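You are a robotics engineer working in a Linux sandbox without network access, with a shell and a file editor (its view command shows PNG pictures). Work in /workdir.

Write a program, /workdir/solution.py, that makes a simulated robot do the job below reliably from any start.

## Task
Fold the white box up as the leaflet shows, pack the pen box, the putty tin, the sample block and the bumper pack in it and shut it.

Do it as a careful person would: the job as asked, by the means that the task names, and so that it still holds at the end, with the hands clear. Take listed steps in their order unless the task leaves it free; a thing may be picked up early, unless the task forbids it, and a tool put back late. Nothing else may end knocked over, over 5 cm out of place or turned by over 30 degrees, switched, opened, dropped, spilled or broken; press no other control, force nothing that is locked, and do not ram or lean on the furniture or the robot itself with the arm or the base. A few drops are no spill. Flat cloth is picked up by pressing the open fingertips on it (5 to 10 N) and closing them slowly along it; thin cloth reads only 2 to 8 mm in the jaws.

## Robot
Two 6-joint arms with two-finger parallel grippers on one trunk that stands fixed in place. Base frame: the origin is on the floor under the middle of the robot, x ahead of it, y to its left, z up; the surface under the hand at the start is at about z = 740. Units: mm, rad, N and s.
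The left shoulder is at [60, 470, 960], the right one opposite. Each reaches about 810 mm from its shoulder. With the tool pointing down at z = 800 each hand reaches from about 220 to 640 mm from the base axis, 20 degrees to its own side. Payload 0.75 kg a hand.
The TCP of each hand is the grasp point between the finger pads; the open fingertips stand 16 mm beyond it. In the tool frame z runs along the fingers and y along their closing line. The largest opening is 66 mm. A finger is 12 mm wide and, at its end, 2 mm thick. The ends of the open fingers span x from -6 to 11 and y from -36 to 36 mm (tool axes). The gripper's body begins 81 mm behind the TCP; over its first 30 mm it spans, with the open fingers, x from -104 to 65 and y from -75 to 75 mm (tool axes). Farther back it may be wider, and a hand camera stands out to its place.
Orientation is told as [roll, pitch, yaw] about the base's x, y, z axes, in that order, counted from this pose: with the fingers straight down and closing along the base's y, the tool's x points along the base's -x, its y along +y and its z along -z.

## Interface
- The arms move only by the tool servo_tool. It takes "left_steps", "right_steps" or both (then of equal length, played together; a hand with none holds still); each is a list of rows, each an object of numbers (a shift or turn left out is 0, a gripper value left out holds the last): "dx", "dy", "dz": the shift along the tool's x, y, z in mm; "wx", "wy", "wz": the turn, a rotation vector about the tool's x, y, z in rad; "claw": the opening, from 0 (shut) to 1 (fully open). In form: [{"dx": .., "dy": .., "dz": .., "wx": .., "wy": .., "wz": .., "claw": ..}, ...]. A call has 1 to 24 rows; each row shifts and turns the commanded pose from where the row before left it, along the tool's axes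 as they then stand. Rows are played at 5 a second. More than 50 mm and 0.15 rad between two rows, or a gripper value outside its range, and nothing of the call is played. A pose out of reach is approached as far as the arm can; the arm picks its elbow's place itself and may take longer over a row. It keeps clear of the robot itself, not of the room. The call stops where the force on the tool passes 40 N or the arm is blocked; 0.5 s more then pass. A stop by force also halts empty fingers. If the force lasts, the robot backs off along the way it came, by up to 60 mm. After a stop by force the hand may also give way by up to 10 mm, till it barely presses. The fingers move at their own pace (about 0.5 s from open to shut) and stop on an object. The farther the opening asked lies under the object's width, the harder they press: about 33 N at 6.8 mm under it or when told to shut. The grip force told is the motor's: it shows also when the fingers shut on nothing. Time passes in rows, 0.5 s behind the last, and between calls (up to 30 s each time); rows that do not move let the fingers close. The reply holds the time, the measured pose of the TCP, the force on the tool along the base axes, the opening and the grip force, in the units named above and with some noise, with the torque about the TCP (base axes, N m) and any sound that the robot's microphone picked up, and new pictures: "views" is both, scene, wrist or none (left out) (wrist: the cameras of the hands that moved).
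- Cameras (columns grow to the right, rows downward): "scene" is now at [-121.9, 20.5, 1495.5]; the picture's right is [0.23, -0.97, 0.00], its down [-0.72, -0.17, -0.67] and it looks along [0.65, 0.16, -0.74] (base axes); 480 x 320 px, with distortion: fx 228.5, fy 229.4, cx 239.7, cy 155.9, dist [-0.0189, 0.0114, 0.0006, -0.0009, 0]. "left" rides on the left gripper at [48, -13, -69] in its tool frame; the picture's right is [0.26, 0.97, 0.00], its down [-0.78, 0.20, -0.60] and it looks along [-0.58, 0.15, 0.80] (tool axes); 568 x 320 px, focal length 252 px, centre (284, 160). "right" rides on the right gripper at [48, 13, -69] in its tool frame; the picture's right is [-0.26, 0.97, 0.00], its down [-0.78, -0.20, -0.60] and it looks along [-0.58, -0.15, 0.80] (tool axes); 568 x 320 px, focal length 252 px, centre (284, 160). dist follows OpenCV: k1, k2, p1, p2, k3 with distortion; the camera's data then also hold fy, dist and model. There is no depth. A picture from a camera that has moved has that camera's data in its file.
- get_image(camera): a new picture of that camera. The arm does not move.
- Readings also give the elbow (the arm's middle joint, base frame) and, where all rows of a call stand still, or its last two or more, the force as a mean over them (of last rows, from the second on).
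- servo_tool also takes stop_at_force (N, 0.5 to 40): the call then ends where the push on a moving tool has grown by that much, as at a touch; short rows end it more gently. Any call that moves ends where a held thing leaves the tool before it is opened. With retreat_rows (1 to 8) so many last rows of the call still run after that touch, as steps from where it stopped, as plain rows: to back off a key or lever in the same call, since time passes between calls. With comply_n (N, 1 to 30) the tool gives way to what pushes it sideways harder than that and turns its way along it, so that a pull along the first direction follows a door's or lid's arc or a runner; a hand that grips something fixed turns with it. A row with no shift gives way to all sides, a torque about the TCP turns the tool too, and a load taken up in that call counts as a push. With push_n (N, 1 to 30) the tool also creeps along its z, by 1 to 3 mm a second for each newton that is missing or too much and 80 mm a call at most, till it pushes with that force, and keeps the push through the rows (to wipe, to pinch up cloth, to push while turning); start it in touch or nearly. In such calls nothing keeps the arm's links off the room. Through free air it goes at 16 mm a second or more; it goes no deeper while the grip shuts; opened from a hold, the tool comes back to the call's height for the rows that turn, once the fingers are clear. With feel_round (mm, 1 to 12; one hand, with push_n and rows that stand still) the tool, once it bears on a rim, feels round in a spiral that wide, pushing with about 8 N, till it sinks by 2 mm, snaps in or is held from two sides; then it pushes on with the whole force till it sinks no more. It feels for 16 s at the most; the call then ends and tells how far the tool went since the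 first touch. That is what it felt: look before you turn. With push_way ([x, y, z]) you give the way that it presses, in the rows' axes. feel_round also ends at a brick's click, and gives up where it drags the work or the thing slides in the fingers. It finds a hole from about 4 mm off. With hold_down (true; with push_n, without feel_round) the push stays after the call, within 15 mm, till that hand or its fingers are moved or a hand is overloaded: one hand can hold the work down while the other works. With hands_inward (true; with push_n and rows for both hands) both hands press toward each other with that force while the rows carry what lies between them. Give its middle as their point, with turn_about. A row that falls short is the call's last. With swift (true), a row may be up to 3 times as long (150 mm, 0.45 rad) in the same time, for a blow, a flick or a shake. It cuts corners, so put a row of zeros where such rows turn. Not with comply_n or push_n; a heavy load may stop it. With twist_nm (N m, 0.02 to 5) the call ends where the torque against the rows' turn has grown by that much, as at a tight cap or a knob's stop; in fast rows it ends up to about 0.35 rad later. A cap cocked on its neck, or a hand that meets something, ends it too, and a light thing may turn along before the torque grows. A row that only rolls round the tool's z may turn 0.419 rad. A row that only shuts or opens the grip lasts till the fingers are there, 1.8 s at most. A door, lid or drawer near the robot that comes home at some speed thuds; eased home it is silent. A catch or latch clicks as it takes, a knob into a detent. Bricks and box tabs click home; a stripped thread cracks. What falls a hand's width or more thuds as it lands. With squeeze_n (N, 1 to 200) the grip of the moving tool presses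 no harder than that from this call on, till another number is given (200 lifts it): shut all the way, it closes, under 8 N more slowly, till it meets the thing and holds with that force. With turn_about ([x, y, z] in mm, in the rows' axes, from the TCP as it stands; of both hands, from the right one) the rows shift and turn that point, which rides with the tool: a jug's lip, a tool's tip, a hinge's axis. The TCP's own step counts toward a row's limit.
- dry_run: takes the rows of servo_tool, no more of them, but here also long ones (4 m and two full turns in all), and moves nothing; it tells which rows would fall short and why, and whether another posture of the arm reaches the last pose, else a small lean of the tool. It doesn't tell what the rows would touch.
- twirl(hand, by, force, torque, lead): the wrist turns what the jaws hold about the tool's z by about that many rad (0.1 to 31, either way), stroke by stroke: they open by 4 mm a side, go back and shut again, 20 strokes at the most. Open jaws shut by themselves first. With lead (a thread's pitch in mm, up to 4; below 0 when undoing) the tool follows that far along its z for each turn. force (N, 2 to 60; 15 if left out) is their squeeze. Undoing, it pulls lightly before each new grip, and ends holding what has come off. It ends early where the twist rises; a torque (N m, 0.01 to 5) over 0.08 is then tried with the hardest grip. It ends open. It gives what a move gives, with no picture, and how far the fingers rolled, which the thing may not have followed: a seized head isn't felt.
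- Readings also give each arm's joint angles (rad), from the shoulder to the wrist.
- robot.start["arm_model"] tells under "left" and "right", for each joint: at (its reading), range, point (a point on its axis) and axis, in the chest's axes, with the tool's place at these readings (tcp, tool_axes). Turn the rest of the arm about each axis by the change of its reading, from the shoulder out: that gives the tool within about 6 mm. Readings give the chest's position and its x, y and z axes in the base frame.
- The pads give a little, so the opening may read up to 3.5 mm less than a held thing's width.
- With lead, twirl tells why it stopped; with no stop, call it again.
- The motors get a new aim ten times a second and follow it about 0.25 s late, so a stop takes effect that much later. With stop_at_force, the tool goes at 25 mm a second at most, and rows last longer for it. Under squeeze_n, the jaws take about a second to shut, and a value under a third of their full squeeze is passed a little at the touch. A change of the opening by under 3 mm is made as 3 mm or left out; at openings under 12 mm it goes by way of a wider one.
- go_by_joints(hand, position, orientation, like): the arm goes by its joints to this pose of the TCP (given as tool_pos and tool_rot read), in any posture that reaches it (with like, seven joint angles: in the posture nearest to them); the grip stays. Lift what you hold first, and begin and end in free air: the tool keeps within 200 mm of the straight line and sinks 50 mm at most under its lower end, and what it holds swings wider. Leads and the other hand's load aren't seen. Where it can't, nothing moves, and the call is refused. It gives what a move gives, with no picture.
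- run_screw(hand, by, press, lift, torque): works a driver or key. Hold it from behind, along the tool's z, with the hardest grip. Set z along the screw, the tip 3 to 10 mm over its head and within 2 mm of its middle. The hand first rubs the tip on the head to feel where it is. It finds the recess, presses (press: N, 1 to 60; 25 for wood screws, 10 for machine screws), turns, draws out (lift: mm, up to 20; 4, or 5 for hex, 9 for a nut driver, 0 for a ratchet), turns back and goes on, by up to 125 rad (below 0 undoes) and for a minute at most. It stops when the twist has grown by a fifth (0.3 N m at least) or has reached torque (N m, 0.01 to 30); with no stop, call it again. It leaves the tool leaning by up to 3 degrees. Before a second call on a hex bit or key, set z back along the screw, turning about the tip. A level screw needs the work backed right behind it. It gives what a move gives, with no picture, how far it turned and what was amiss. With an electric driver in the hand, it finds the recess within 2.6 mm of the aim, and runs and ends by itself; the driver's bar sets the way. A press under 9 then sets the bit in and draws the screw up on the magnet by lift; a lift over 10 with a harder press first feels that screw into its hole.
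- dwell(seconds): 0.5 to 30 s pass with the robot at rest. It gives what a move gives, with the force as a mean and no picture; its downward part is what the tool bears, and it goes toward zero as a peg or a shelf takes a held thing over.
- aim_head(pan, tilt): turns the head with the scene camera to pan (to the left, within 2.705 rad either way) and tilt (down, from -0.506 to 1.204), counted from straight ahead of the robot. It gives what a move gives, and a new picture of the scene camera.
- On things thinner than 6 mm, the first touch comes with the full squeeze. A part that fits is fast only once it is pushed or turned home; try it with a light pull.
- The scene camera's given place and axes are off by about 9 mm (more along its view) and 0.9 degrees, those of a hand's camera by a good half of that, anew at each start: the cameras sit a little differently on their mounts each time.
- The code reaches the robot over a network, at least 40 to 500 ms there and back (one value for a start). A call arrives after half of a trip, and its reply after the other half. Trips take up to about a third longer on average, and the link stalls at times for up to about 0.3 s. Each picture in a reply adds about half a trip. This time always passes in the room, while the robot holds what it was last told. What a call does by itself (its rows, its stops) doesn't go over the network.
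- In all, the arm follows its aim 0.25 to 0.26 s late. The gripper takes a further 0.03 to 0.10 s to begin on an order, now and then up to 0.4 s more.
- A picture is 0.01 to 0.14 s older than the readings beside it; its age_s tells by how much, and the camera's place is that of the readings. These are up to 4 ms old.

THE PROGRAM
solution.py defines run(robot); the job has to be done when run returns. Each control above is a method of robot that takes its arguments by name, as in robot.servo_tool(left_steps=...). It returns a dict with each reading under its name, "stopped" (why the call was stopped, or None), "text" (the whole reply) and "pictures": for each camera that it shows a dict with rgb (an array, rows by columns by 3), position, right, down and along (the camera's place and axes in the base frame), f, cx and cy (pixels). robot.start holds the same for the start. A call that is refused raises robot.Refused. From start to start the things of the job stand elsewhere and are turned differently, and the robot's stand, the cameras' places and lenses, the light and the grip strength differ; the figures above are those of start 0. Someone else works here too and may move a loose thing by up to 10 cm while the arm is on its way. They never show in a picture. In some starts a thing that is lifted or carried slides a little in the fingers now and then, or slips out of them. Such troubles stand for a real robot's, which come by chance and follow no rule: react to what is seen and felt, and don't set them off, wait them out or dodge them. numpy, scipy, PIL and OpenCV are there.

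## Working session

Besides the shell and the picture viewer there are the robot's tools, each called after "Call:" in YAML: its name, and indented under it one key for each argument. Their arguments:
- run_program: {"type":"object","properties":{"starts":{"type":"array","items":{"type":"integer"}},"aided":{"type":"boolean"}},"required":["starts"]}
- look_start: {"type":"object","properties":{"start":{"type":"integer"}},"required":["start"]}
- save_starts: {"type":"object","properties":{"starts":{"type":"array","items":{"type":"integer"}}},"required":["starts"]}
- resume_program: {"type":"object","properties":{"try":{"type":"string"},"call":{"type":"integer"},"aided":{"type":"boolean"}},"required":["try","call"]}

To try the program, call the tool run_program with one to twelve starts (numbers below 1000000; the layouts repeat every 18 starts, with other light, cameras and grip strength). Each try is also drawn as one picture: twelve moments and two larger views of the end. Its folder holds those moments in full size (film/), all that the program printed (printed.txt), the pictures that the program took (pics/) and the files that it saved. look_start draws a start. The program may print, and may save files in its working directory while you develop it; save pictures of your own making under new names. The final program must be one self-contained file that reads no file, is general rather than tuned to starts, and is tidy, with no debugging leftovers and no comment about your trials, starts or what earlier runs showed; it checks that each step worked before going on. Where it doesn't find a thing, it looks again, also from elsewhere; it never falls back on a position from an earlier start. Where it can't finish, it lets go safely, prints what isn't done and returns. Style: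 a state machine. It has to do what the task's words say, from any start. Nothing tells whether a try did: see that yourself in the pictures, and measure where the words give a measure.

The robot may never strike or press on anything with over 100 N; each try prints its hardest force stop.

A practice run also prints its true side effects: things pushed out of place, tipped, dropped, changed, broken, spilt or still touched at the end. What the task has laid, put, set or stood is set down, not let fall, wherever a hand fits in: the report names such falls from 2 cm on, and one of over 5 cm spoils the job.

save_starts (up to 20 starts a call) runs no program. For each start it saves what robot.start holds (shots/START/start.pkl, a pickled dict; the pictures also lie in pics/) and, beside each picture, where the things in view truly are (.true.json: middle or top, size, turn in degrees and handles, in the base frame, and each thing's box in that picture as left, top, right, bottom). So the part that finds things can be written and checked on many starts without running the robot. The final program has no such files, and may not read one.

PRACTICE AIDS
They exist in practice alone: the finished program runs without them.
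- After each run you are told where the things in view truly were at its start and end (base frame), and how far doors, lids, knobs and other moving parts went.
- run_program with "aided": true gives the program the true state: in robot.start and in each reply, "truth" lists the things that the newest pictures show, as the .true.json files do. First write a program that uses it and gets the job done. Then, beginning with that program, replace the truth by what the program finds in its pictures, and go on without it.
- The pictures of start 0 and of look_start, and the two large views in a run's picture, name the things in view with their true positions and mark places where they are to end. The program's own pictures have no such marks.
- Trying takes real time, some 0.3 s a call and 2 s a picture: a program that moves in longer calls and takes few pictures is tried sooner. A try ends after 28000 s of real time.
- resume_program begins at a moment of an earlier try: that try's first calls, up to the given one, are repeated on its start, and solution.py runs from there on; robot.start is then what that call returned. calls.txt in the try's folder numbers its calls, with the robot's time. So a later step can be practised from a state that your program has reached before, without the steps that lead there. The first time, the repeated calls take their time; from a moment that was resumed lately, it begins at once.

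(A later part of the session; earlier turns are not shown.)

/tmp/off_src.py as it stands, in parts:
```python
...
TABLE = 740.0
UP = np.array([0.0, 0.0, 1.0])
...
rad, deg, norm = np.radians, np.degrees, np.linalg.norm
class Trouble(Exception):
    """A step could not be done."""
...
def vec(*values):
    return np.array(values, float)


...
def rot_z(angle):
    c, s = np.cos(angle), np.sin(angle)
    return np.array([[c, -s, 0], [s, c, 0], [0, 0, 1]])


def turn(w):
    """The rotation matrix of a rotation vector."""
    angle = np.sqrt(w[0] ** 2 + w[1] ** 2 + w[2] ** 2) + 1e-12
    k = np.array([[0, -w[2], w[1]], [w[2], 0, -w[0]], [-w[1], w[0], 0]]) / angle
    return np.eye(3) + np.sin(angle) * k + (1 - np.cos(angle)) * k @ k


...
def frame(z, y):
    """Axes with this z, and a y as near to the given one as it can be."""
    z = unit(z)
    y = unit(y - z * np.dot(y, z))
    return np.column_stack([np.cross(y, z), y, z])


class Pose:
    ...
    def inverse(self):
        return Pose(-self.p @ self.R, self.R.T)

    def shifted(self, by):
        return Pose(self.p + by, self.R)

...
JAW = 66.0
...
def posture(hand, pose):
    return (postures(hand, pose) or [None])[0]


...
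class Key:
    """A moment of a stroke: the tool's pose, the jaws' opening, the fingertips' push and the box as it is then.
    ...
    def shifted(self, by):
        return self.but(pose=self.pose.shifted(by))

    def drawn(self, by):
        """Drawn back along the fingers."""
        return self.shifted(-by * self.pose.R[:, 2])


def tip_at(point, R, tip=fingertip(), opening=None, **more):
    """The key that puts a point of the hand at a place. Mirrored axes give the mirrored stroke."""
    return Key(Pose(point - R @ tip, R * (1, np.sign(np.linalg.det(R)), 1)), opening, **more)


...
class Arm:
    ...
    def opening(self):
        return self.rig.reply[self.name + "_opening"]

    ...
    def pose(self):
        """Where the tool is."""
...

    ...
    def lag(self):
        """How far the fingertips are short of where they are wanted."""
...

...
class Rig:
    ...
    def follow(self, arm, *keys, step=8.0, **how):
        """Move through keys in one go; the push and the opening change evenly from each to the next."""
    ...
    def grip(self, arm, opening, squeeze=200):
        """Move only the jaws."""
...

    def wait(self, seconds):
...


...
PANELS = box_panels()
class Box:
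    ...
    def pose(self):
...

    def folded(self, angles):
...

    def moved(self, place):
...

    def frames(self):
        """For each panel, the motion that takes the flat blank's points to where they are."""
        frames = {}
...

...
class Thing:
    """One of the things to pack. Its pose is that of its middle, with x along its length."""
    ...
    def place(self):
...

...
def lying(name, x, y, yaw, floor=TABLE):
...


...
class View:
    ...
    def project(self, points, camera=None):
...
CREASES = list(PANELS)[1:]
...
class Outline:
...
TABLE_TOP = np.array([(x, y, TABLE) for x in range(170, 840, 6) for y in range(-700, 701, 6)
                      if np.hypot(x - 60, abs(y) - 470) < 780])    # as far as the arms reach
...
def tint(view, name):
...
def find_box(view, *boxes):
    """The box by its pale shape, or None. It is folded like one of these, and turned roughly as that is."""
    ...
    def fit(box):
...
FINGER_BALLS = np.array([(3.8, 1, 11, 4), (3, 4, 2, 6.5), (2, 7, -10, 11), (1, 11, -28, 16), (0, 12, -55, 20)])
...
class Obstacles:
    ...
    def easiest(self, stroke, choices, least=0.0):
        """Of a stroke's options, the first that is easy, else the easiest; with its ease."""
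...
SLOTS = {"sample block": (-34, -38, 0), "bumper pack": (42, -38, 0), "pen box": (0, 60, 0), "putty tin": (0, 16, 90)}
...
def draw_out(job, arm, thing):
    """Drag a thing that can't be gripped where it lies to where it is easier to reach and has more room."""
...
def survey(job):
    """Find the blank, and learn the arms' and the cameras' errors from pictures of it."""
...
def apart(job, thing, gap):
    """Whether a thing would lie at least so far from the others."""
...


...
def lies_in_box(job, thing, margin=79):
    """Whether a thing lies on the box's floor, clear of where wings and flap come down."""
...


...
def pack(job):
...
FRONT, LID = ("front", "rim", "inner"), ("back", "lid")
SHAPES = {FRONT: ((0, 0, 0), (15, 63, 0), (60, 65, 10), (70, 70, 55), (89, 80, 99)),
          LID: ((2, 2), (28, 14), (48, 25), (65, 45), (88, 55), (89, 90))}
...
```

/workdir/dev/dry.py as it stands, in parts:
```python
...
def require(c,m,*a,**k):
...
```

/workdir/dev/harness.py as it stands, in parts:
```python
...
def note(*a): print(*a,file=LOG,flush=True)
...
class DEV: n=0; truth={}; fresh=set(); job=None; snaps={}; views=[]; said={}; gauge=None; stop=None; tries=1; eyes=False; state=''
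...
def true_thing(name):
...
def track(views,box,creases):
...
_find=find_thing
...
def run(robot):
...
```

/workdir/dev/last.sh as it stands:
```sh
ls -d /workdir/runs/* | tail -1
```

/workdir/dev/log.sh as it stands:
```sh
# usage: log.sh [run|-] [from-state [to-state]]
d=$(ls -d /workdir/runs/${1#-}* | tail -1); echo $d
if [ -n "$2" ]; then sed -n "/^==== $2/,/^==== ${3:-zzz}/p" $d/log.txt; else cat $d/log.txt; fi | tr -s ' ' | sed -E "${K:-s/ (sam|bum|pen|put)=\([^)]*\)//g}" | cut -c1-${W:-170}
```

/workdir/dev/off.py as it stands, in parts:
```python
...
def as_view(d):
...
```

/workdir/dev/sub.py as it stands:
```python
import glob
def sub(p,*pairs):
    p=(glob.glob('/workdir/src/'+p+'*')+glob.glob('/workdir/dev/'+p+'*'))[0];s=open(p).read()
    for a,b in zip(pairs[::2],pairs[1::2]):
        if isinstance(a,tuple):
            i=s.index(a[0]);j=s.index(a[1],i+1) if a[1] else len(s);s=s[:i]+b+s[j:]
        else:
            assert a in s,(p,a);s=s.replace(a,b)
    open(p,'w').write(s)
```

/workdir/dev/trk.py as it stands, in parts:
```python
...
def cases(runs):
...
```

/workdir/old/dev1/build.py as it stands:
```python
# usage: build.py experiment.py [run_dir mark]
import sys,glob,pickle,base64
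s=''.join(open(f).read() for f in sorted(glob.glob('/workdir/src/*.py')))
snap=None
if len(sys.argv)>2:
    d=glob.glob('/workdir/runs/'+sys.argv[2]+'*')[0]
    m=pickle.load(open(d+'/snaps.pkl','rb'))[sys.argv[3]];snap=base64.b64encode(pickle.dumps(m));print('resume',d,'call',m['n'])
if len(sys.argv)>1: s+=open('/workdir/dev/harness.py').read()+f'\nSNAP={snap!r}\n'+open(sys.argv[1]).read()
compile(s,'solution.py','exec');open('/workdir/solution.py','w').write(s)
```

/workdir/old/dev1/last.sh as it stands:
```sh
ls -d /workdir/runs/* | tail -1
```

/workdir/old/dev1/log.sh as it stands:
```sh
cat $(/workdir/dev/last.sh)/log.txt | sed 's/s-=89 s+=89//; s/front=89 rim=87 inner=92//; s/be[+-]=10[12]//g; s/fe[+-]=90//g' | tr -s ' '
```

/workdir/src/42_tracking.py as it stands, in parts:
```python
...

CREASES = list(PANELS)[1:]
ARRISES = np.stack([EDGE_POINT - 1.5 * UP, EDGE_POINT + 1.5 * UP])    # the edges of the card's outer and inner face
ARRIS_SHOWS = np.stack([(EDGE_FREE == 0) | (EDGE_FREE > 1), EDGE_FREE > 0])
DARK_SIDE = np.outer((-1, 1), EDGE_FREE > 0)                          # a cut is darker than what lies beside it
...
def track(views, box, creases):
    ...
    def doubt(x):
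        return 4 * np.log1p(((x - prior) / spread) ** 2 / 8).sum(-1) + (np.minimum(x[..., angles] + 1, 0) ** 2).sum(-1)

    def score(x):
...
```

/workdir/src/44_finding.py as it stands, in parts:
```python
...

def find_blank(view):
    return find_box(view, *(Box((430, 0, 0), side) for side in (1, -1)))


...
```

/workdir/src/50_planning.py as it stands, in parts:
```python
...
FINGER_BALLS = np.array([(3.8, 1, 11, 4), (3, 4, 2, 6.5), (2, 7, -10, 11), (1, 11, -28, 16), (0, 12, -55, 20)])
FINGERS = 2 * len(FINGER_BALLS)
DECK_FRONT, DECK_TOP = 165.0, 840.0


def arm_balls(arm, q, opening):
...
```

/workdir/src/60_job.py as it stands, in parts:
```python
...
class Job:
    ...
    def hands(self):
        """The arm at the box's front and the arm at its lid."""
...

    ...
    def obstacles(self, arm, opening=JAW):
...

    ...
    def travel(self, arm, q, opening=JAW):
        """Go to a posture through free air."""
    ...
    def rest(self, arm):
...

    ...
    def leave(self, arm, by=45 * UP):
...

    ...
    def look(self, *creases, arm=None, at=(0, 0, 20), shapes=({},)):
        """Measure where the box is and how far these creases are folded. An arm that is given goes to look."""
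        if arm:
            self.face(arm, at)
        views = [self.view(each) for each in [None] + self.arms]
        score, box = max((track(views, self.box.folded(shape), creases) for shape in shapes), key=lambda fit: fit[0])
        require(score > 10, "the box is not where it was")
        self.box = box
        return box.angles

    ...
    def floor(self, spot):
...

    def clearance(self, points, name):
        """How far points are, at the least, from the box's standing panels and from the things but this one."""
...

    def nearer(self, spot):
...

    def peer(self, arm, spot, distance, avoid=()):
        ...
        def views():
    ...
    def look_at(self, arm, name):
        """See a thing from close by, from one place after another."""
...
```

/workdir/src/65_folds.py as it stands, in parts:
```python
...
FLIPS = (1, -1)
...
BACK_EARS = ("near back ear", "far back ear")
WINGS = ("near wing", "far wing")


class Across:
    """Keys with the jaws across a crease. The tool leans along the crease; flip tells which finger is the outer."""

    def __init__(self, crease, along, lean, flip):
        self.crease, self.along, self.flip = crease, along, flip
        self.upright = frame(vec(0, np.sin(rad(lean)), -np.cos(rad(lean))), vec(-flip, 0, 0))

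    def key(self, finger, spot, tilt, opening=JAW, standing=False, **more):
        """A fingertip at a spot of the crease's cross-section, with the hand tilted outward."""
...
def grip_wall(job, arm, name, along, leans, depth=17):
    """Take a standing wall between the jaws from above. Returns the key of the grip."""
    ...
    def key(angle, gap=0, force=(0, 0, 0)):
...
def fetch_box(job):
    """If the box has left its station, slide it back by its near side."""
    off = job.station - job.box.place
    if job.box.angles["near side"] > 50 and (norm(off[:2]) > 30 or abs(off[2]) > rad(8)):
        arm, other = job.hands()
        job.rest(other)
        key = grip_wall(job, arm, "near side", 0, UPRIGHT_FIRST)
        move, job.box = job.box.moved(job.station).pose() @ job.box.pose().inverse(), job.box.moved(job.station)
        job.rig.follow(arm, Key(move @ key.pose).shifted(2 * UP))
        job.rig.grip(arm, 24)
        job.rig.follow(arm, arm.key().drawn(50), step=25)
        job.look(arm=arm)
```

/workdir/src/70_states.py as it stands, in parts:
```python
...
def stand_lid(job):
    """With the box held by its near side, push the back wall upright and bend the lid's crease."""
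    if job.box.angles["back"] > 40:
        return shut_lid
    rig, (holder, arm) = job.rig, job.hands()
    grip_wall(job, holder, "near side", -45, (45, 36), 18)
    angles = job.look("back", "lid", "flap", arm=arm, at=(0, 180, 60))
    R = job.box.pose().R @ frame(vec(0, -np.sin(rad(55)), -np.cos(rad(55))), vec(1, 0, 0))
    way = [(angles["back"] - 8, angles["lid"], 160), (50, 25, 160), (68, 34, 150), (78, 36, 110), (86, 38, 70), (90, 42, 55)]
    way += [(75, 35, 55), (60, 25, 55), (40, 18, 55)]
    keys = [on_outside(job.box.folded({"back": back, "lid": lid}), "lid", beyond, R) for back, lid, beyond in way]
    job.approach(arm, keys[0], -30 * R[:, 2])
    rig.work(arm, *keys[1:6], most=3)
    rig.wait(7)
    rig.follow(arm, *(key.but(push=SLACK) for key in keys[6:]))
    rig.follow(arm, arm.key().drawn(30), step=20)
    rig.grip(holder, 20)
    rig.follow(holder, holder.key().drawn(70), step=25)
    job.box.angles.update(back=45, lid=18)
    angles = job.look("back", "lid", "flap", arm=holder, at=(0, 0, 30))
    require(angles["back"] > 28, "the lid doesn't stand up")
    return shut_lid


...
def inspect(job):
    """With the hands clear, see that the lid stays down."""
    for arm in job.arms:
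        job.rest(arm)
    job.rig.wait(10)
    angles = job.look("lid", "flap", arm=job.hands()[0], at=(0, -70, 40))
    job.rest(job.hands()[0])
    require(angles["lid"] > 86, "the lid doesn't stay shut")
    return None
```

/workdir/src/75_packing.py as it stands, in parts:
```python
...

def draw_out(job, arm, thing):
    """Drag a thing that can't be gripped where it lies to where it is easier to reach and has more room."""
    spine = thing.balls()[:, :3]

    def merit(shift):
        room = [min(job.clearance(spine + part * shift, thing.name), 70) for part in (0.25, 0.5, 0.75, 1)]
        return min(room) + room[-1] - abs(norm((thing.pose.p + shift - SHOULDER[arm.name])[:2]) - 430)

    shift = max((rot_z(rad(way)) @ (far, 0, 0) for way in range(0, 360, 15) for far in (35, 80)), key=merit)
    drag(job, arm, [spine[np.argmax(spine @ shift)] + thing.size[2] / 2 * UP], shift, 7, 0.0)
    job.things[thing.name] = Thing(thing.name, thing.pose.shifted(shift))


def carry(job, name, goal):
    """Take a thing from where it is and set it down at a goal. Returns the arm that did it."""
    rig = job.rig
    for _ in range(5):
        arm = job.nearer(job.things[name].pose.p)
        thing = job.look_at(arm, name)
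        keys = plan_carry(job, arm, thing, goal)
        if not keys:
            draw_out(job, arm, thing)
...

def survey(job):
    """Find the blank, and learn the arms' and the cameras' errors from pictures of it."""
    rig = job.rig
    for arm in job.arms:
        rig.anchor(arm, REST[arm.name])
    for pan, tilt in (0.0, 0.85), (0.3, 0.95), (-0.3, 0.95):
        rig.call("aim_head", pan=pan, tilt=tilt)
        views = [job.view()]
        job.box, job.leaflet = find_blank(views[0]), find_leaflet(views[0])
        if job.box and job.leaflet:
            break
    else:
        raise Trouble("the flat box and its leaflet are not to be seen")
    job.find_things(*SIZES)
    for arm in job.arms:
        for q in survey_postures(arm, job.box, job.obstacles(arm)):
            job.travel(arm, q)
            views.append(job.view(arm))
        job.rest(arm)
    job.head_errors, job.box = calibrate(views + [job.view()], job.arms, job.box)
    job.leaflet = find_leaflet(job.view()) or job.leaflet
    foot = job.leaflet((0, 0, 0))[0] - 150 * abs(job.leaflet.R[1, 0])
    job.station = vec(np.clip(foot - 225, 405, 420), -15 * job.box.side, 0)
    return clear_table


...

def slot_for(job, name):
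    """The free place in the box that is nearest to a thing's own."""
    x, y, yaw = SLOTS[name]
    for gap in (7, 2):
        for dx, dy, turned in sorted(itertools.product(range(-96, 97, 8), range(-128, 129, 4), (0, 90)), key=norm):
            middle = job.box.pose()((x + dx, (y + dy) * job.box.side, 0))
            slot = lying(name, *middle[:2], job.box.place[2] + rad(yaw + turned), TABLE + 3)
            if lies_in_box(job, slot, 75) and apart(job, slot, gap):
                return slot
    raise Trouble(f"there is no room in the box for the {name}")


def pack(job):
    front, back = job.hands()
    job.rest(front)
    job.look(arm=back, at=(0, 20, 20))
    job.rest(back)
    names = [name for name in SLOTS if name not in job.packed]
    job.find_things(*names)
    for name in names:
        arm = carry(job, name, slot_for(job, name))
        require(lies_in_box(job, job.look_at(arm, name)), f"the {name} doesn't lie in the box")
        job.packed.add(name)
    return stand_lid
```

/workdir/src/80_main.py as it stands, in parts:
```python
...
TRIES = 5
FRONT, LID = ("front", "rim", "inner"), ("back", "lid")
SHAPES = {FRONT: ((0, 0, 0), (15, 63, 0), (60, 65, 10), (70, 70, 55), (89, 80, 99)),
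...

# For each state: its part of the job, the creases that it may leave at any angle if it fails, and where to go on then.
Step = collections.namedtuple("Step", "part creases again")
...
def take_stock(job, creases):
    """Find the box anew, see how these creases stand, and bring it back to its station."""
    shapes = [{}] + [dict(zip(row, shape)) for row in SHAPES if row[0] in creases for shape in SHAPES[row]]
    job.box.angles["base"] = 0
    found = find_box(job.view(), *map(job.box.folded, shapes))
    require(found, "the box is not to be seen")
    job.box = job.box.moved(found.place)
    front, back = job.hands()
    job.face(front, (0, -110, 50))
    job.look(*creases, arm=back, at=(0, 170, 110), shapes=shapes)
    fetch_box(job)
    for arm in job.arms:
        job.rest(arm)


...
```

```bash
cd /workdir; cat dev/off.py dev/build.py; ls; ls runs 2>/dev/null | tail -12; df -h . | tail -1
```

```text
# offline helpers: exec(open('/workdir/dev/off.py').read())
import os,sys,glob,pickle,json,time
os.chdir('/tmp')
_s=''.join(open(f).read() for f in sorted(glob.glob('/workdir/src/*.py')));open('/tmp/off_src.py','w').write(_s)
exec(compile(_s,'/tmp/off_src.py','exec'))
_h=open('/workdir/dev/harness.py').read();exec(_h[_h.index('def pickled'):_h.index('def mark')]);exec(_h[_h.index('SHORT='):_h.index('class DEV')])
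np.set_printoptions(precision=1,suppress=True,linewidth=200,legacy='1.25')
class Fake:
    def __init__(s,r): s.start=r
def shot(n):
    r=pickle.load(open(f'/workdir/shots/{n}/start.pkl','rb'));truth={}
    for f in glob.glob(f'/workdir/shots/{n}/pics/*.true.json'):
        j=json.load(open(f))
        for t in j if isinstance(j,list) else j['things']: truth[t['name']]=t
    return r,truth
def records(run): return pickle.load(open(glob.glob(f'/workdir/runs/{run}*')[0]+'/views.pkl','rb'))
def as_view(d):
    rig=Rig(Fake(d['reply']))
    for h,a in rig.arms.items(): a.errors=d['errors'][h];a.q=a.joints()
    arm=rig.arms.get(d['arm'])
    if arm: arm.push=d.get('push',SLACK)
    v=View({**d['cam'],'rgb':cv2.imdecode(d['png'],1)[...,::-1].copy()},arm,d['head'],list(rig.arms.values()));v.d=d;return v
def sheet(ims,cols,name='a'):
    h=max(i.shape[0] for i in ims);w=max(i.shape[1] for i in ims);ims=[np.pad(np.uint8(i),((0,h-i.shape[0]),(0,w-i.shape[1]),(0,0))) for i in ims]
    ims+=[ims[0]*0]*(-len(ims)%cols)
    cv2.imwrite(f'/workdir/pics/{name}.png',np.vstack([np.hstack(ims[i:i+cols]) for i in range(0,len(ims),cols)])[...,::-1])
def label(im,t): im=np.ascontiguousarray(np.uint8(im));cv2.putText(im,str(t),(3,14),0,.45,(255,0,0),1);return im
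# usage: build.py [-r runprefix mark] [-a] [code ...]   (no args: the final program)
import sys,glob,pickle,base64
s=''.join(open(f).read() for f in sorted(glob.glob('/workdir/src/*.py')))
a=sys.argv[1:];snap=None
if a:
    s+=open('/workdir/dev/harness.py').read()
    if a[0]=='-r':
        d=glob.glob('/workdir/runs/'+a[1]+'*')[0]
        m=pickle.load(open(d+'/snaps.pkl','rb'))[a[2]];snap=base64.b64encode(pickle.dumps(m));print('resume',d,'call',m['n']);a=a[3:]
    for x in a: s+=open('/workdir/dev/aided.py').read() if x=='-a' else open(x).read() if x.endswith('.py') else x+'\n'
    s+=f'\nSNAP={snap!r}\n'
compile(s,'solution.py','exec');open('/workdir/solution.py','w').write(s)
dev
old
pics
runs
shots
solution.py
src
start0
100_start26
100_start27
100_start28
101_start26
102_start28
102_start29
102_start31
102_start32
102_start33
102_start34
102_start35
102_start36
/dev/vda        252G  3.3G   78G   4% /
```

```bash
cd /workdir/dev; cp -r ../src /tmp/src_bak3; python3 - <<'E'
from sub import sub
sub('60_',
"found = {name: find_thing(view, name, TABLE) for","found = {name: find_thing(view, name) for",
"""        spot, tried = self.things[name].pose.p, []
        for distance in (220, 280, 250, 330):
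            view = self.peer(arm, spot, distance, tried)
            tried.append(arm.q)
            thing = find_thing(view, name, self.floor(spot), TABLE_TOP[norm(TABLE_TOP - spot, axis=1) < 150])
""","""        last, tried = lying(name, *self.things[name].place(), self.floor(self.things[name].pose.p)), []
        for distance in (220, 280, 250, 330):
            thing = find_thing(self.peer(arm, last.pose.p, distance, tried), name, last, 150)
            tried.append(arm.q)
""")
sub('65_',
"""    clear = (3 - arm.lag()[2]) * UP
""","""    sunk = arm.lag()[2]
    clear = (3 - sunk if sunk < 3.5 else 3) * UP    # beyond the table's edge there is nothing to feel
""")
sub('70_',
"for bend in (48, 65, 85, 105, 125, 140, 152, 162)]","for bend in (48, 65, 85, 105, 125, 140, 152, 158)]",
"(-60, -45, -80, 0, 100, 130))","(-60, -80, 0, 100, 130))")
sub('harness',
("def find_thing(view,name,floor","def run(robot)"),
'''def find_thing(view,name,last=None,within=0):
    near=last and not within
    t=_find(view,name,last,within);DEV.views[-1]['check' if near else 'thing' if view.arm else 'find']=name
    if view.arm or not t or (name in DEV.truth and DEV.gauge and norm(t.pose.p-true_thing(name).pose.p)>12): note('  see',name[:3],'near'*bool(near),t and (t.pose.p-(true_thing(name).pose.p if name in DEV.truth else 0))[:2])
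    return t
''')
sub('dry',"find_thing=lambda *a,near:near","find_thing=lambda v,n,last,*a:last")
E
cd ..; for r in 102_start33 102_start36 102_start29 102_start32; do bash dev/log.sh $r roll_front lock_front | grep -A14 "poking.<lambda> \[[45][05], " | tail -16 | cut -c1-130; done
```

```text
--
 best l roll_front.poking.<lambda> [50, -30, -60] 0.45
 353 L21 59,-72,97 e-1,-1,1 F-4,4,1 o0 g23 ffe=91
 354 L3 60,-72,77 e0,-1,1 F-3,3,2 o0 g22 ns=91
 355 L1 62,-64,69 e2,0,1 F1,-2,1 o0 g22 
 356 L2 59,-60,57 e-1,0,1 P-2,2,1 F1,-1,3 o0 g23 fs=88 rim=59 inner=27
 357 L1 60,-60,45 e0,0,1 P-1,1,0 F-5,3,4 o0 g22 rim=72 inner=33
 358 L1 61,-63,35 e1,0,1 P-1,1,0 F-4,4,4 o0 g23 fs=89 rim=83 inner=38
 359 L1 61,-66,30 e1,1,2 P-1,2,0 F-3,4,4 o0 g22 rim=90 inner=41
 360 L2 61,-71,25 e1,1,1 P1,-2,-3 F-4,5,4 o0 g23 fs=90 ffe=90 rim=97 inner=47
 361 L1 61,-76,22 e1,1,0 P2,-3,-3 F-4,7,6 o0 g22 rim=98 inner=57
 362 R5 -26,-75,4 e1,5,1 P0,0,-18 F3,5,21 o43 g8 [l F-4,6,3] inner=59 B=(420,-10,y0,t0)
 363 R4 -27,-84,4 e0,6,2 P0,0,-18 F3,6,19 o24 g14 [l F-2,4,2] ns=89 fs=89 front=89 rim=90 inner=72 B=(420,-9,y-1,t0)
 364 L6 61,-51,66 e1,0,0 F3,-4,-3 o0 g22 [r F2,6,19] rim=89 inner=73
 365 R1 -28,-88,4 e-1,4,2 P0,0,-10 F3,5,5 o18 g14 ns=88 fs=88 rim=78 inner=91 B=(419,-10,y-1,t0)
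 366 R1 -29,-89,4 e-2,4,2 P0,0,-10 F2,5,5 o16 g13 rim=74 inner=98 B=(418,-11,y-1,t0)
 best l roll_front.poking.<lambda> [50, -30, -60] 0.46
 246 L21 58,-73,98 e-2,-1,2 F-3,3,1 o0 g23 B=(411,-7,y1,t0)
 247 L3 59,-74,80 e-1,-2,3 F-4,3,3 o0 g23 ffe=91 rim=54
 248 L1 58,-66,68 e-2,-1,0 P0,0,-1 F0,-2,1 o0 g23 ffe=90 rim=65 inner=4
 249 L2 58,-63,58 e-2,-2,2 F1,-2,1 o0 g23 rim=74 inner=5
 250 L1 59,-62,48 e-1,-2,4 P0,1,-1 F-4,3,5 o0 g23 ns=89 fs=89 rim=88 inner=8
 251 L1 60,-64,40 e0,-1,5 P1,1,-2 F-5,6,8 o0 g23 ns=90 fs=90 rim=97 inner=15
 252 L1 60,-68,31 e0,0,3 P3,-2,-5 F-6,4,9 o0 g23 rim=98 inner=31
 253 L1 60,-73,28 e0,-1,4 P3,-4,-5 F-7,7,9 o0 g23 inner=48
 254 L1 65,-74,20 e5,3,-2 P3,-4,-5 F-5,5,5 o0 g23 inner=58 B=(412,-7,y1,t0)
 255 R5 -25,-76,3 e1,4,0 P0,0,-18 F5,6,16 o42 g6 [l F-6,6,6] rim=97 B=(412,-5,y1,t0)
 256 R4 -25,-86,3 e1,4,1 P0,0,-18 F3,5,17 o21 g10 ns=89 fs=89 front=89 rim=85 inner=80 B=(412,-5,y0,t0)
 257 L7 61,-52,65 e0,-1,-1 F4,-4,-4 o0 g23 [r F4,6,18] rim=84
 258 R1 -28,-91,3 e-2,1,0 P0,0,-10 F-1,3,4 o18 g12 ns=88 fs=88 rim=77 inner=92 B=(410,-9,y0,t0)
 259 R1 -27,-92,3 e-1,1,1 P0,0,-10 F1,3,4 o14 g10 rim=71 inner=102
 best l roll_front.poking.<lambda> [50, -30, -60] 0.46
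 245 L21 57,-76,99 e-3,-3,2 F-3,4,2 o0 g26 front=89 B=(413,-8,y2,t0)
 246 L3 57,-77,80 e-3,-3,3 F-3,3,2 o0 g26 
 247 L1 58,-68,70 e-2,-1,1 P1,-1,-1 F0,-1,2 o0 g26 nfe=91 ffe=92 front=90 rim=62 inner=2
 248 L2 59,-63,58 e-1,-1,1 P1,-1,-1 F0,1,2 o0 g26 ns=88 fs=88 nfe=92 ffe=93 rim=73 inner=4
 249 L1 60,-62,51 e0,-2,6 P1,0,-1 F-5,3,5 o0 g26 rim=83 inner=6
 250 L1 63,-63,40 e3,1,5 P3,-2,-4 F-5,6,6 o0 g25 ns=90 fs=90 front=91 rim=96 inner=11
 251 L1 62,-66,31 e2,2,3 P3,-4,-5 F-5,7,7 o0 g26 ffe=92 front=90 rim=99 inner=27
 252 L1 62,-71,26 e2,2,2 P3,-4,-4 F-5,7,6 o0 g26 nfe=90 ffe=90 inner=40
 253 L1 62,-76,23 e2,2,1 P3,-5,-4 F-6,8,6 o0 g26 rim=98 inner=54
 254 R5 -29,-75,4 e0,6,1 P0,0,-18 F3,6,18 o42 g8 inner=56 B=(414,-7,y1,t0)
 255 R4 -29,-82,4 e-1,8,2 P0,0,-18 F3,6,18 o24 g25 [l F-3,4,3] ns=89 fs=89 front=89 rim=88 inner=74 B=(414,-6,y1,t0)
 256 L7 61,-52,68 e0,0,1 F3,-4,-4 o0 g26 [r F3,6,20] rim=85 inner=80
 257 R1 -31,-88,4 e-2,4,2 P0,0,-10 F2,5,5 o17 g7 ns=88 fs=88 rim=75 inner=96 B=(413,-9,y1,t0)
 258 R1 -30,-90,5 e-2,4,3 P0,0,-10 F0,0,-1 o12 g5 STOP stopped in row 1 (right hand): the held thing left the tool; the commanded 
 best l roll_front.poking.<lambda> [50, -30, -60] 0.47
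 278 L21 57,-74,97 e-3,-1,0 F-4,4,2 o0 g26 [r F0,0,29] 
 279 L3 57,-74,77 e-3,-2,0 F-3,4,3 o0 g26 rim=54
 280 L1 58,-68,70 e-2,-3,1 F1,-2,2 o0 g26 rim=62 inner=2
 281 L2 58,-63,59 e-2,-3,2 P0,1,0 F0,-1,2 o0 g24 rim=72 inner=5
 282 L1 60,-61,49 e0,-1,4 P0,2,0 F-4,2,4 o0 g25 ns=89 fs=89 rim=86 inner=7
 283 L1 64,-61,40 e4,2,5 P0,1,-2 F-5,6,6 o0 g25 rim=93 inner=11
 284 L2 63,-66,31 e3,2,3 P2,-2,-4 F-4,7,8 o0 g26 ns=90 fs=90 rim=98 inner=24
 285 L1 64,-69,25 e4,3,1 P3,-4,-5 F-5,6,8 o0 g25 inner=37
 286 L1 63,-74,22 e3,3,1 P3,-4,-5 F-5,7,6 o0 g25 inner=47
 287 R5 -28,-76,4 e0,4,1 P0,0,-18 F2,5,18 o42 g7 inner=49 B=(413,-10,y0,t0)
 288 R4 -28,-83,4 e0,7,2 P0,0,-18 F1,4,21 o24 g21 [l F-3,4,2] front=89 rim=92 inner=68 B=(413,-9,y0,t0)
 289 L7 60,-51,67 e-1,1,1 F5,-4,-2 o0 g25 [r F1,4,20] ns=89 fs=89 rim=90 inner=72
 290 R1 -30,-91,3 e-2,0,1 P0,0,-10 F2,4,4 o17 g7 ns=88 fs=88 rim=75 inner=95 B=(411,-13,y0,t0)
 291 R1 -29,-91,4 e-2,2,2 P0,0,-10 F1,2,6 o15 g14 rim=73 inner=99
```

```bash
cd /workdir; cat > /tmp/ms.py <<'E'
exec(open('/workdir/dev/trk.py').read())
for c in cases(['102_start35']):
    if not any(k in c[2] for k in ('pack','lid')): continue
    V=[as_view(d) for d in c[3]];t=time.process_time()
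    r=[(round(s),round(norm(b.place[:2]-c[6].place[:2])),round(b.angles['back']),round(b.angles['lid'])) for d in ((0,0,0),(20,0,0),(-20,0,0),(0,20,0),(0,-20,0)) for s,b in [track(V,c[5].moved(c[5].place+d),c[4])]]
    t1=time.process_time();f=find_box(V[0],c[5]);t2=time.process_time()
    if f: s,b=track(V,f,c[4]);r.append(('fb',(f.place-c[6].place)*(1,1,57),round(s),round(norm(b.place[:2]-c[6].place[:2]))))
    print(c[1],c[2],(c[5].place-c[6].place)*(1,1,57),round(c[6].angles['back']),round(c[6].angles['lid']),r,'%.1f %.1f'%((t1-t)/5,t2-t1))
E
OMP_NUM_THREADS=1 python3 /tmp/ms.py
```

```text
482 pack1 [-0.8 -0.9 -0. ] 26 9 [(88, 2, 27, 8), (83, 1, 27, 8), (84, 3, 27, 8), (83, 2, 27, 8), (84, 2, 27, 8), ('fb', array([-1.6, -3.5,  0.1]), 88, 2)] 0.3 1.3
524 pack2 [-1.2 -1.8  1.2] 25 9 [(192, 1, 26, 8), (187, 1, 27, 7), (187, 2, 26, 8), (185, 1, 26, 8), (187, 1, 26, 8), ('fb', array([-0.5, -1.9,  1.3]), 192, 1)] 0.5 1.4
530 pack3 [-0.9 -0.7  0.3] 25 9 [(93, 1, 26, 9), (89, 1, 26, 9), (88, 2, 26, 9), (89, 1, 26, 8), (89, 2, 26, 8), ('fb', array([-1.1, -0.5,  0.5]), 93, 1)] 0.3 1.3
572 pack4 [-1.2 -1.8  1.1] 25 9 [(190, 0, 26, 8), (186, 1, 26, 8), (45, 33, 25, 8), (148, 1, 24, 6), (183, 0, 26, 8), ('fb', array([-0.6, -1.7,  1.1]), 190, 0)] 0.5 1.3
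578 pack5 [-0.   0.   0.3] 25 9 [(96, 1, 26, 9), (92, 1, 26, 9), (91, 3, 26, 8), (92, 2, 26, 9), (92, 2, 26, 9), ('fb', array([-0.5, -1.3,  0.7]), 96, 1)] 0.3 1.3
634 stand_lid1 [ 0.4 23.7 -0.7] 21 6 [(59, 22, 30, -1), (-8, 27, 111, 5), (-15, 24, 29, 14), (35, 54, 30, 7), (117, 1, 21, 6), ('fb', array([-3. ,  3.4,  3. ]), 117, 1)] 1.0 1.3
651 stand_lid2 [-2.1 22.3  1. ] 40 10 [(33, 24, 45, 16), (46, 13, 43, 12), (48, 14, 44, 16), (25, 39, 50, 19), (99, 2, 39, 11), ('fb', array([-3.3, 11.8,  0. ]), 97, 2)] 1.1 1.4
667 shut_lid1 [-4.5 69.3 -0.3] 73 17 [(-8, 75, 91, 24), (5, 58, 89, 16), (-6, 78, 90, 69), (11, 89, 91, 32), (30, 41, 91, 8), ('fb', array([-3.1,  8.1,  6.1]), 36, 8)] 0.8 1.3
681 stand_lid3 [-1.7 -1.3  0. ] 38 10 [(169, 2, 93, 86), (183, 4, 98, 82), (180, 1, 104, 76), (182, 1, 104, 76), (138, 7, 95, 84), ('fb', array([-0.8, -1.7,  0.8]), 171, 3)] 1.4 1.3
692 stand_lid4 [0.5 3.6 1.2] 38 10 [(103, 1, 103, 77), (82, 2, 104, 76), (49, 31, 104, 76), (95, 2, 103, 76), (108, 2, 102, 77)] 0.2 1.4
717 stand_lid5 [-1.4 -1.8 -0.1] 9 21 [(189, 2, 95, 84), (190, 2, 95, 84), (197, 2, 94, 86), (195, 2, 105, 75), (197, 2, 96, 84), ('fb', array([-1.9, -2.1, -0.2]), 189, 2)] 1.4 1.3
735 shut_lid2 [-1.5  1.9  0.6] 0 21 [(111, 1, 91, 89), (119, 2, 92, 88), (59, 32, 93, 87), (123, 2, 92, 88), (128, 3, 92, 88), ('fb', array([-1.3,  2.3, -1. ]), 126, 2)] 0.8 1.2
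753 shut_lid3 [-0.8  6.9  0.5] 0 20 [(93, 1, 102, 78), (108, 1, 104, 76), (88, 3, 103, 77), (17, 46, 98, 81), (78, 5, 96, 83), ('fb', array([-4.7,  0.4, -0.9]), 71, 2)] 1.0 1.3
778 stand_lid6 [-0.9  1.  -3.8] 0 20 [(203, 2, 96, 84), (201, 1, 94, 86), (73, 37, 95, 86), (215, 2, 106, 74), (202, 2, 94, 86), ('fb', array([-0.8, -0.4,  0.8]), 197, 1)] 1.3 1.2
796 shut_lid4 [-1.2  1.2  0.4] 0 20 [(122, 3, 92, 88), (108, 3, 94, 86), (59, 23, 93, 68), (107, 3, 92, 88), (117, 2, 92, 89), ('fb', array([-1.8,  0.7,  0.8]), 117, 1)] 0.8 1.2
814 shut_lid5 [-0.2 24.6  0.1] 1 20 [(55, 9, 99, 81), (7, 33, 109, 57), (43, 9, 101, 79), (14, 49, 96, 83), (77, 2, 99, 81), ('fb', array([-4. , -1. , -0.7]), 74, 2)] 0.9 1.2
828 stand_lid7 [-2.4 -0.  -4.6] 1 20 [(207, 1, 94, 87), (196, 1, 93, 87), (198, 2, 95, 84), (212, 2, 105, 74), (199, 1, 95, 84), ('fb', array([-1.4, -2.5, -0.4]), 206, 1)] 1.3 1.3
839 stand_lid8 [-0.7  3.6  1.4] 1 20 [(97, 6, 96, 83), (103, 5, 96, 83), (39, 35, 96, 83), (37, 40, 96, 83), (100, 7, 96, 83), ('fb', array([ 15.3, 254. ,  -0.3]), 6, 250)] 0.2 1.3
856 shut_lid6 [-2.2  1.8  0.8] 1 19 [(130, 0, 93, 87), (129, 1, 94, 86), (78, 29, 93, 112), (126, 1, 92, 88), (133, 2, 93, 88), ('fb', array([-1.8,  2.6,  0.2]), 130, 2)] 0.8 1.1
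874 shut_lid7 [ 0.6 24.4  0.3] 2 19 [(64, 3, 99, 81), (13, 31, 99, 73), (55, 4, 101, 78), (-1, 58, 94, 80), (78, 3, 99, 81), ('fb', array([-4.8, -0.2, -2. ]), 75, 3)] 0.9 1.4
```

```bash
cd /workdir/dev; python3 - <<'E'
from sub import sub
sub('42_',
"""CREASES = list(PANELS)[1:]
""","""CREASES = list(PANELS)[1:]
FARTHEST = np.array([{"front": 92, "back": 92, "lid": 95}.get(name, 180) for name in CREASES])
""",
"""        return 4 * np.log1p(((x - prior) / spread) ** 2 / 8).sum(-1) + (np.minimum(x[..., angles] + 1, 0) ** 2).sum(-1)
""","""        beyond = x[..., angles] - np.clip(x[..., angles], -1, FARTHEST)
        return 4 * np.log1p(((x - prior) / spread) ** 2 / 8).sum(-1) + (beyond ** 2).sum(-1)
""")
sub('44_',
"""def find_blank(view):""",'''def cover(view, box):
    """How many more pale pixels than others the box's shape covers."""
    shape = np.zeros(view.open.shape, np.uint8)
    for name, placing in box.frames().items():
        cv2.fillConvexPoly(shape, np.int32(view.project(placing(PANELS[name][3])).round()), 1)
    return (shape * view.open * (2 * tint(view, "paper") - 1)).sum()


def find_blank(view):''')
E
cat > /tmp/hyp.py <<'E'
exec(open('/workdir/dev/trk.py').read())
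C=[c for c in cases(['102_start35','102_start28','102_start29','102_start33']) if any(k in c[2] for k in ('raise_back','crease_wings3','fold_wings','pack1','stand_lid','shut_lid1','inspect'))]
def f(i):
    c=C[i];V=[as_view(d) for d in c[3]];R=[]
    for sh in SHAPES[LID]:
        s,b=track(V,c[6].folded(dict(zip(LID,sh))),LID+('flap',));R.append((round(s),round(cover(V[0],b)),round(b.angles['back']),round(b.angles['lid'])))
    return R
import multiprocessing as mp
with mp.Pool(2) as p: res=p.map(f,range(len(C)))
pickle.dump([(c[:3],c[6].angles['back'],c[6].angles['lid'],R) for c,R in zip(C,res)],open('/tmp/hyp.pkl','wb'))
for w in (0,.02,.05,.1,.2):
    bad=[(c[:3],round(c[6].angles['back']),round(c[6].angles['lid']),r[2:]) for c,R in zip(C,res) for r in [max(R,key=lambda r:r[0]+w*r[1])] if abs(r[2]-c[6].angles['back'])>8 or abs(r[2]+r[3]-c[6].angles['back']-c[6].angles['lid'])>5]
    print(w,len(bad),'of',len(C),bad[:7])
E
OMP_NUM_THREADS=1 python3 /tmp/hyp.py
```

```text
0 11 of 54 [(('102_35', 482, 'pack1'), 26, 9, (92, 87)), (('102_35', 667, 'shut_lid1'), 73, 17, (82, 6)), (('102_35', 681, 'stand_lid3'), 38, 10, (91, 89)), (('102_35', 717, 'stand_lid5'), 9, 21, (93, 88)), (('102_35', 765, 'inspect1'), 0, 20, (92, 88)), (('102_35', 778, 'stand_lid6'), 0, 20, (93, 87)), (('102_35', 828, 'stand_lid7'), 1, 20, (92, 88))]
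0.02 2 of 54 [(('102_35', 667, 'shut_lid1'), 73, 17, (82, 6)), (('102_28', 453, 'raise_back1'), 0, 0, (3, 2))]
0.05 2 of 54 [(('102_35', 667, 'shut_lid1'), 73, 17, (82, 6)), (('102_28', 453, 'raise_back1'), 0, 0, (3, 2))]
0.1 2 of 54 [(('102_35', 667, 'shut_lid1'), 73, 17, (82, 6)), (('102_28', 453, 'raise_back1'), 0, 0, (3, 2))]
0.2 2 of 54 [(('102_35', 667, 'shut_lid1'), 73, 17, (82, 6)), (('102_28', 453, 'raise_back1'), 0, 0, (3, 2))]
```

```bash
cd /workdir/dev; python3 - <<'E'
from sub import sub
sub('60_',
("""        score, box = max((track(views""","""    def find_blank"""),
"""        fits = [track(views, self.box.folded(shape), creases) for shape in shapes]
        elsewhere = max(score for score, _ in fits) < 80 and find_box(views[0], self.box)
        if elsewhere:
            fits.append(track(views, elsewhere, creases))
        score, box = max(fits, key=lambda fit: fit[0] + cover(views[0], fit[1]) / 20)
        require(score > 10, "the box is not where it was")
        self.move_box(box.place)
        self.box = box
        return box.angles

    def move_box(self, place):
        \"\"\"Note a new place of the box and of what is in it. Returns the motion.\"\"\"
        move, self.box = self.box.moved(place).pose() @ self.box.pose().inverse(), self.box.moved(place)
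        self.things.update({name: Thing(name, move @ self.things[name].pose) for name in self.packed})
        return move

""")
sub('65_',
"""        move, job.box = job.box.moved(job.station).pose() @ job.box.pose().inverse(), job.box.moved(job.station)
        job.rig.follow(arm, Key(move @ key.pose).shifted(2 * UP))
""","""        job.rig.follow(arm, Key(job.move_box(job.station) @ key.pose).shifted(2 * UP))
""")
sub('80_',"    job.box = job.box.moved(found.place)\n","    job.move_box(found.place)\n",
("FRONT, LID = ","# For each state"),"\n",
"""    shapes = [{}] + [dict(zip(row, shape)) for row in SHAPES if row[0] in creases for shape in SHAPES[row]]
""","""    shapes = shapes_of(creases)
""")
sub('65_',
'''WINGS = ("near wing", "far wing")
''','''WINGS = ("near wing", "far wing")
FRONT, LID = ("front", "rim", "inner"), ("back", "lid")
SHAPES = {FRONT: ((0, 0, 0), (15, 63, 0), (60, 65, 10), (70, 70, 55), (89, 80, 99)),
          LID: ((2, 2), (28, 14), (48, 25), (65, 45), (88, 55), (89, 90))}


def shapes_of(creases):
    """The ways that the rows of panels which begin with these creases may stand."""
    return [{}] + [dict(zip(row, shape)) for row in SHAPES if row[0] in creases for shape in SHAPES[row]]
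''')
sub('70_',
"""    rig, (holder, arm) = job.rig, job.hands()
    grip_wall(job, holder""","""    rig, (holder, arm) = job.rig, job.hands()
    job.rest(arm)
    job.look(arm=holder)
    grip_wall(job, holder""",
"""    angles = job.look("lid", "flap", arm=job.hands()[0], at=(0, -70, 40))
    job.rest(job.hands()[0])
    require(angles["lid"] > 86, "the lid doesn't stay shut")
""","""    angles = job.look("lid", "flap", arm=job.hands()[0], at=(0, -70, 40), shapes=shapes_of(LID))
    job.rest(job.hands()[0])
    require(angles["back"] > 84 and angles["back"] + angles["lid"] > 176, "the lid doesn't stay shut")
""")
sub('50_',
"""FINGERS = 2 * len(FINGER_BALLS)
""","""FINGERS = 2 * len(FINGER_BALLS)
FINGER_BACK = np.array([(3.8 - 3 * up + across * (5 + 11 * up), 0.7 + 17.5 * up, 15.9 - 41 * up)
                        for up in np.linspace(0, 1.2, 9) for across in (-1, 0, 1)])
""")
sub('75_',
("SLOTS = ","def draw_out"),
'''SLOTS = {"sample block": (-36, -38, 0), "bumper pack": (43, -38, 0), "pen box": (0, 59, 0), "putty tin": (0, 17, 90)}
SQUEEZE = 10


def gripping(thing, opening, lean, flip=1, spin=0, sideways=0):
    """The key with the jaws across a thing's width and the fingertips a little above its foot."""
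    R = (thing.pose.R @ rot_z(rad(spin)) @ turn(vec(rad(sideways), 0, 0))
         @ frame(vec(np.sin(rad(lean)), 0, -np.cos(rad(lean))), vec(0, flip, 0)))
    return tip_at(thing.pose((6.5 - thing.size[2] / 2 + opening / 2 * abs(rad(sideways))) * UP), R, opening=opening)


def finger_room(job, thing, key):
    """How far the backs of the fingers at a thing stay from the box and the other things."""
    back = FINGER_BACK + (0, key.opening / 2, 0)
    return job.clearance(key.pose(np.vstack([back, back * (1, -1, 1)])), thing.name)


def plan_carry(job, arm, thing, goal):
    """The keys at which an arm takes a thing and sets it down, or None if it can't."""
    def stroke(sideways, lean, spin, flip, end):
        take = gripping(thing, min(thing.size[1] + 24, JAW), lean, flip, spin, sideways)
        put = gripping(goal, thing.size[1] + 8, lean, flip, end)
        return [take, put, take.drawn(55), put.shifted(80 * UP)] if finger_room(job, thing, take) > 7 else []

    _, option = job.obstacles(arm).easiest(stroke, (
        (0, 7, -7, 14, -14), (20, 28, 12, 35, 0, 42), range(0, 360, 30 if thing.round else 180), FLIPS, (0, 180)))
    return option and stroke(*option)[:2]


''',
("def carry(","def survey("),
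'''def take_up(job, name, goal):
    """Look at a thing, grip it and lift it. Returns the arm and the key at which that sets it down at a goal."""
    rig, before = job.rig, np.zeros(3)
    for _ in range(5):
        arm = job.nearer(job.things[name].pose.p)
        thing = job.look_at(arm, name)
        keys = plan_carry(job, arm, thing, goal)
        if not keys:
            draw_out(job, arm, thing)
            continue
        take, put = keys
        job.travel(arm, posture(arm.name, take.drawn(55).pose), take.opening)
        seen = find_thing(job.view(arm), name, thing) or (norm(thing.pose.p - before) < 5 and thing)
        before = thing.pose.p
        if seen:
            break
    else:
        raise Trouble(f"the {name} can't be got at")
    take = Key(seen.pose @ thing.pose.inverse() @ take.pose)
    rig.follow(arm, take.drawn(30), take)
    rig.grip(arm, 0.0, SQUEEZE)
    rig.wait(1)
    require(-5 < arm.opening() - thing.size[1] < 4, f"the {name} is not in the jaws")
    del job.things[name]
    arm.load = Thing(name, put.pose.inverse() @ goal.pose)
    rig.follow(arm, arm.key().shifted(60 * UP), step=12)
    return arm, put


def carry(job, name, goal):
    """Take a thing from where it is and set it down at a goal. Returns the arm that did it."""
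    rig, (arm, put) = job.rig, take_up(job, name, goal)
    pose = put.pose
    job.travel(arm, posture(arm.name, pose.shifted(80 * UP)), 0.0)
    if lies_in_box(job, goal):
        in_box = job.box.pose().inverse() @ pose
        job.look()
        pose = job.box.pose() @ in_box
    rig.follow(arm, Key(pose).shifted(70 * UP), Key(pose).shifted(12 * UP))
    rig.follow(arm, Key(pose.shifted(arm.lag() * (1, 1, 0) + UP)), step=4)
    rig.follow(arm, arm.key(push=-7 * UP))
    arm.load, job.things[name] = None, Thing(name, pose @ arm.load.pose)
    rig.grip(arm, put.opening)
    job.leave(arm, 75 * UP)
    return arm


''',
("def slot_for(","def pack("),
'''def slot_for(job, name):
    """The free place in the box that is nearest to a thing's own, with room for the fingers if that can be had."""
    x, y, yaw = SLOTS[name]
    shifts = sorted(itertools.product(range(-96, 97, 4), range(-128, 129, 4), (0, 90)), key=norm)
    for gap, room in (6, 2.5), (2, 2.5), (2, 0):
        for dx, dy, turned in shifts:
            middle = job.box.pose()((x + dx, y + dy, 0))
            slot = lying(name, *middle[:2], job.box.place[2] + rad(yaw + turned), TABLE + 3)
            if (lies_in_box(job, slot, 76) and apart(job, slot, gap)
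                    and all(finger_room(job, slot, gripping(slot, slot.size[1] + 8, lean)) >= room for lean in (20, -20))):
                return slot
    raise Trouble(f"there is no room in the box for the {name}")


''')
E
git -C /workdir status 2>/dev/null | head -1; grep -n "side" /workdir/src/75_*
```

```text
9:def gripping(thing, opening, lean, flip=1, spin=0, sideways=0):
11:    R = (thing.pose.R @ rot_z(rad(spin)) @ turn(vec(rad(sideways), 0, 0))
13:    return tip_at(thing.pose((6.5 - thing.size[2] / 2 + opening / 2 * abs(rad(sideways))) * UP), R, opening=opening)
24:    def stroke(sideways, lean, spin, flip, end):
25:        take = gripping(thing, min(thing.size[1] + 24, JAW), lean, flip, spin, sideways)
116:    job.station = vec(np.clip(foot - 225, 405, 420), -15 * job.box.side, 0)
124:        if any((inside_by(outline, local) > -25).any() for _, _, _, outline in PANELS.values()):
139:    """Set aside those of the four things that lie where the box will be folded, or are hard to reach."""
145:            side = np.sign(thing.pose.p[1])
146:            places = [lying(name, x, side * y, 0) for x in range(380, 601, 20) for y in range(330, 551, 20)]
148:                    if apart(job, place, 40) and not in_the_way(job, first, place.rim() - (0, 20 * side, 0))]
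149:            require(free, f"there is no room to set the {name} aside")
```

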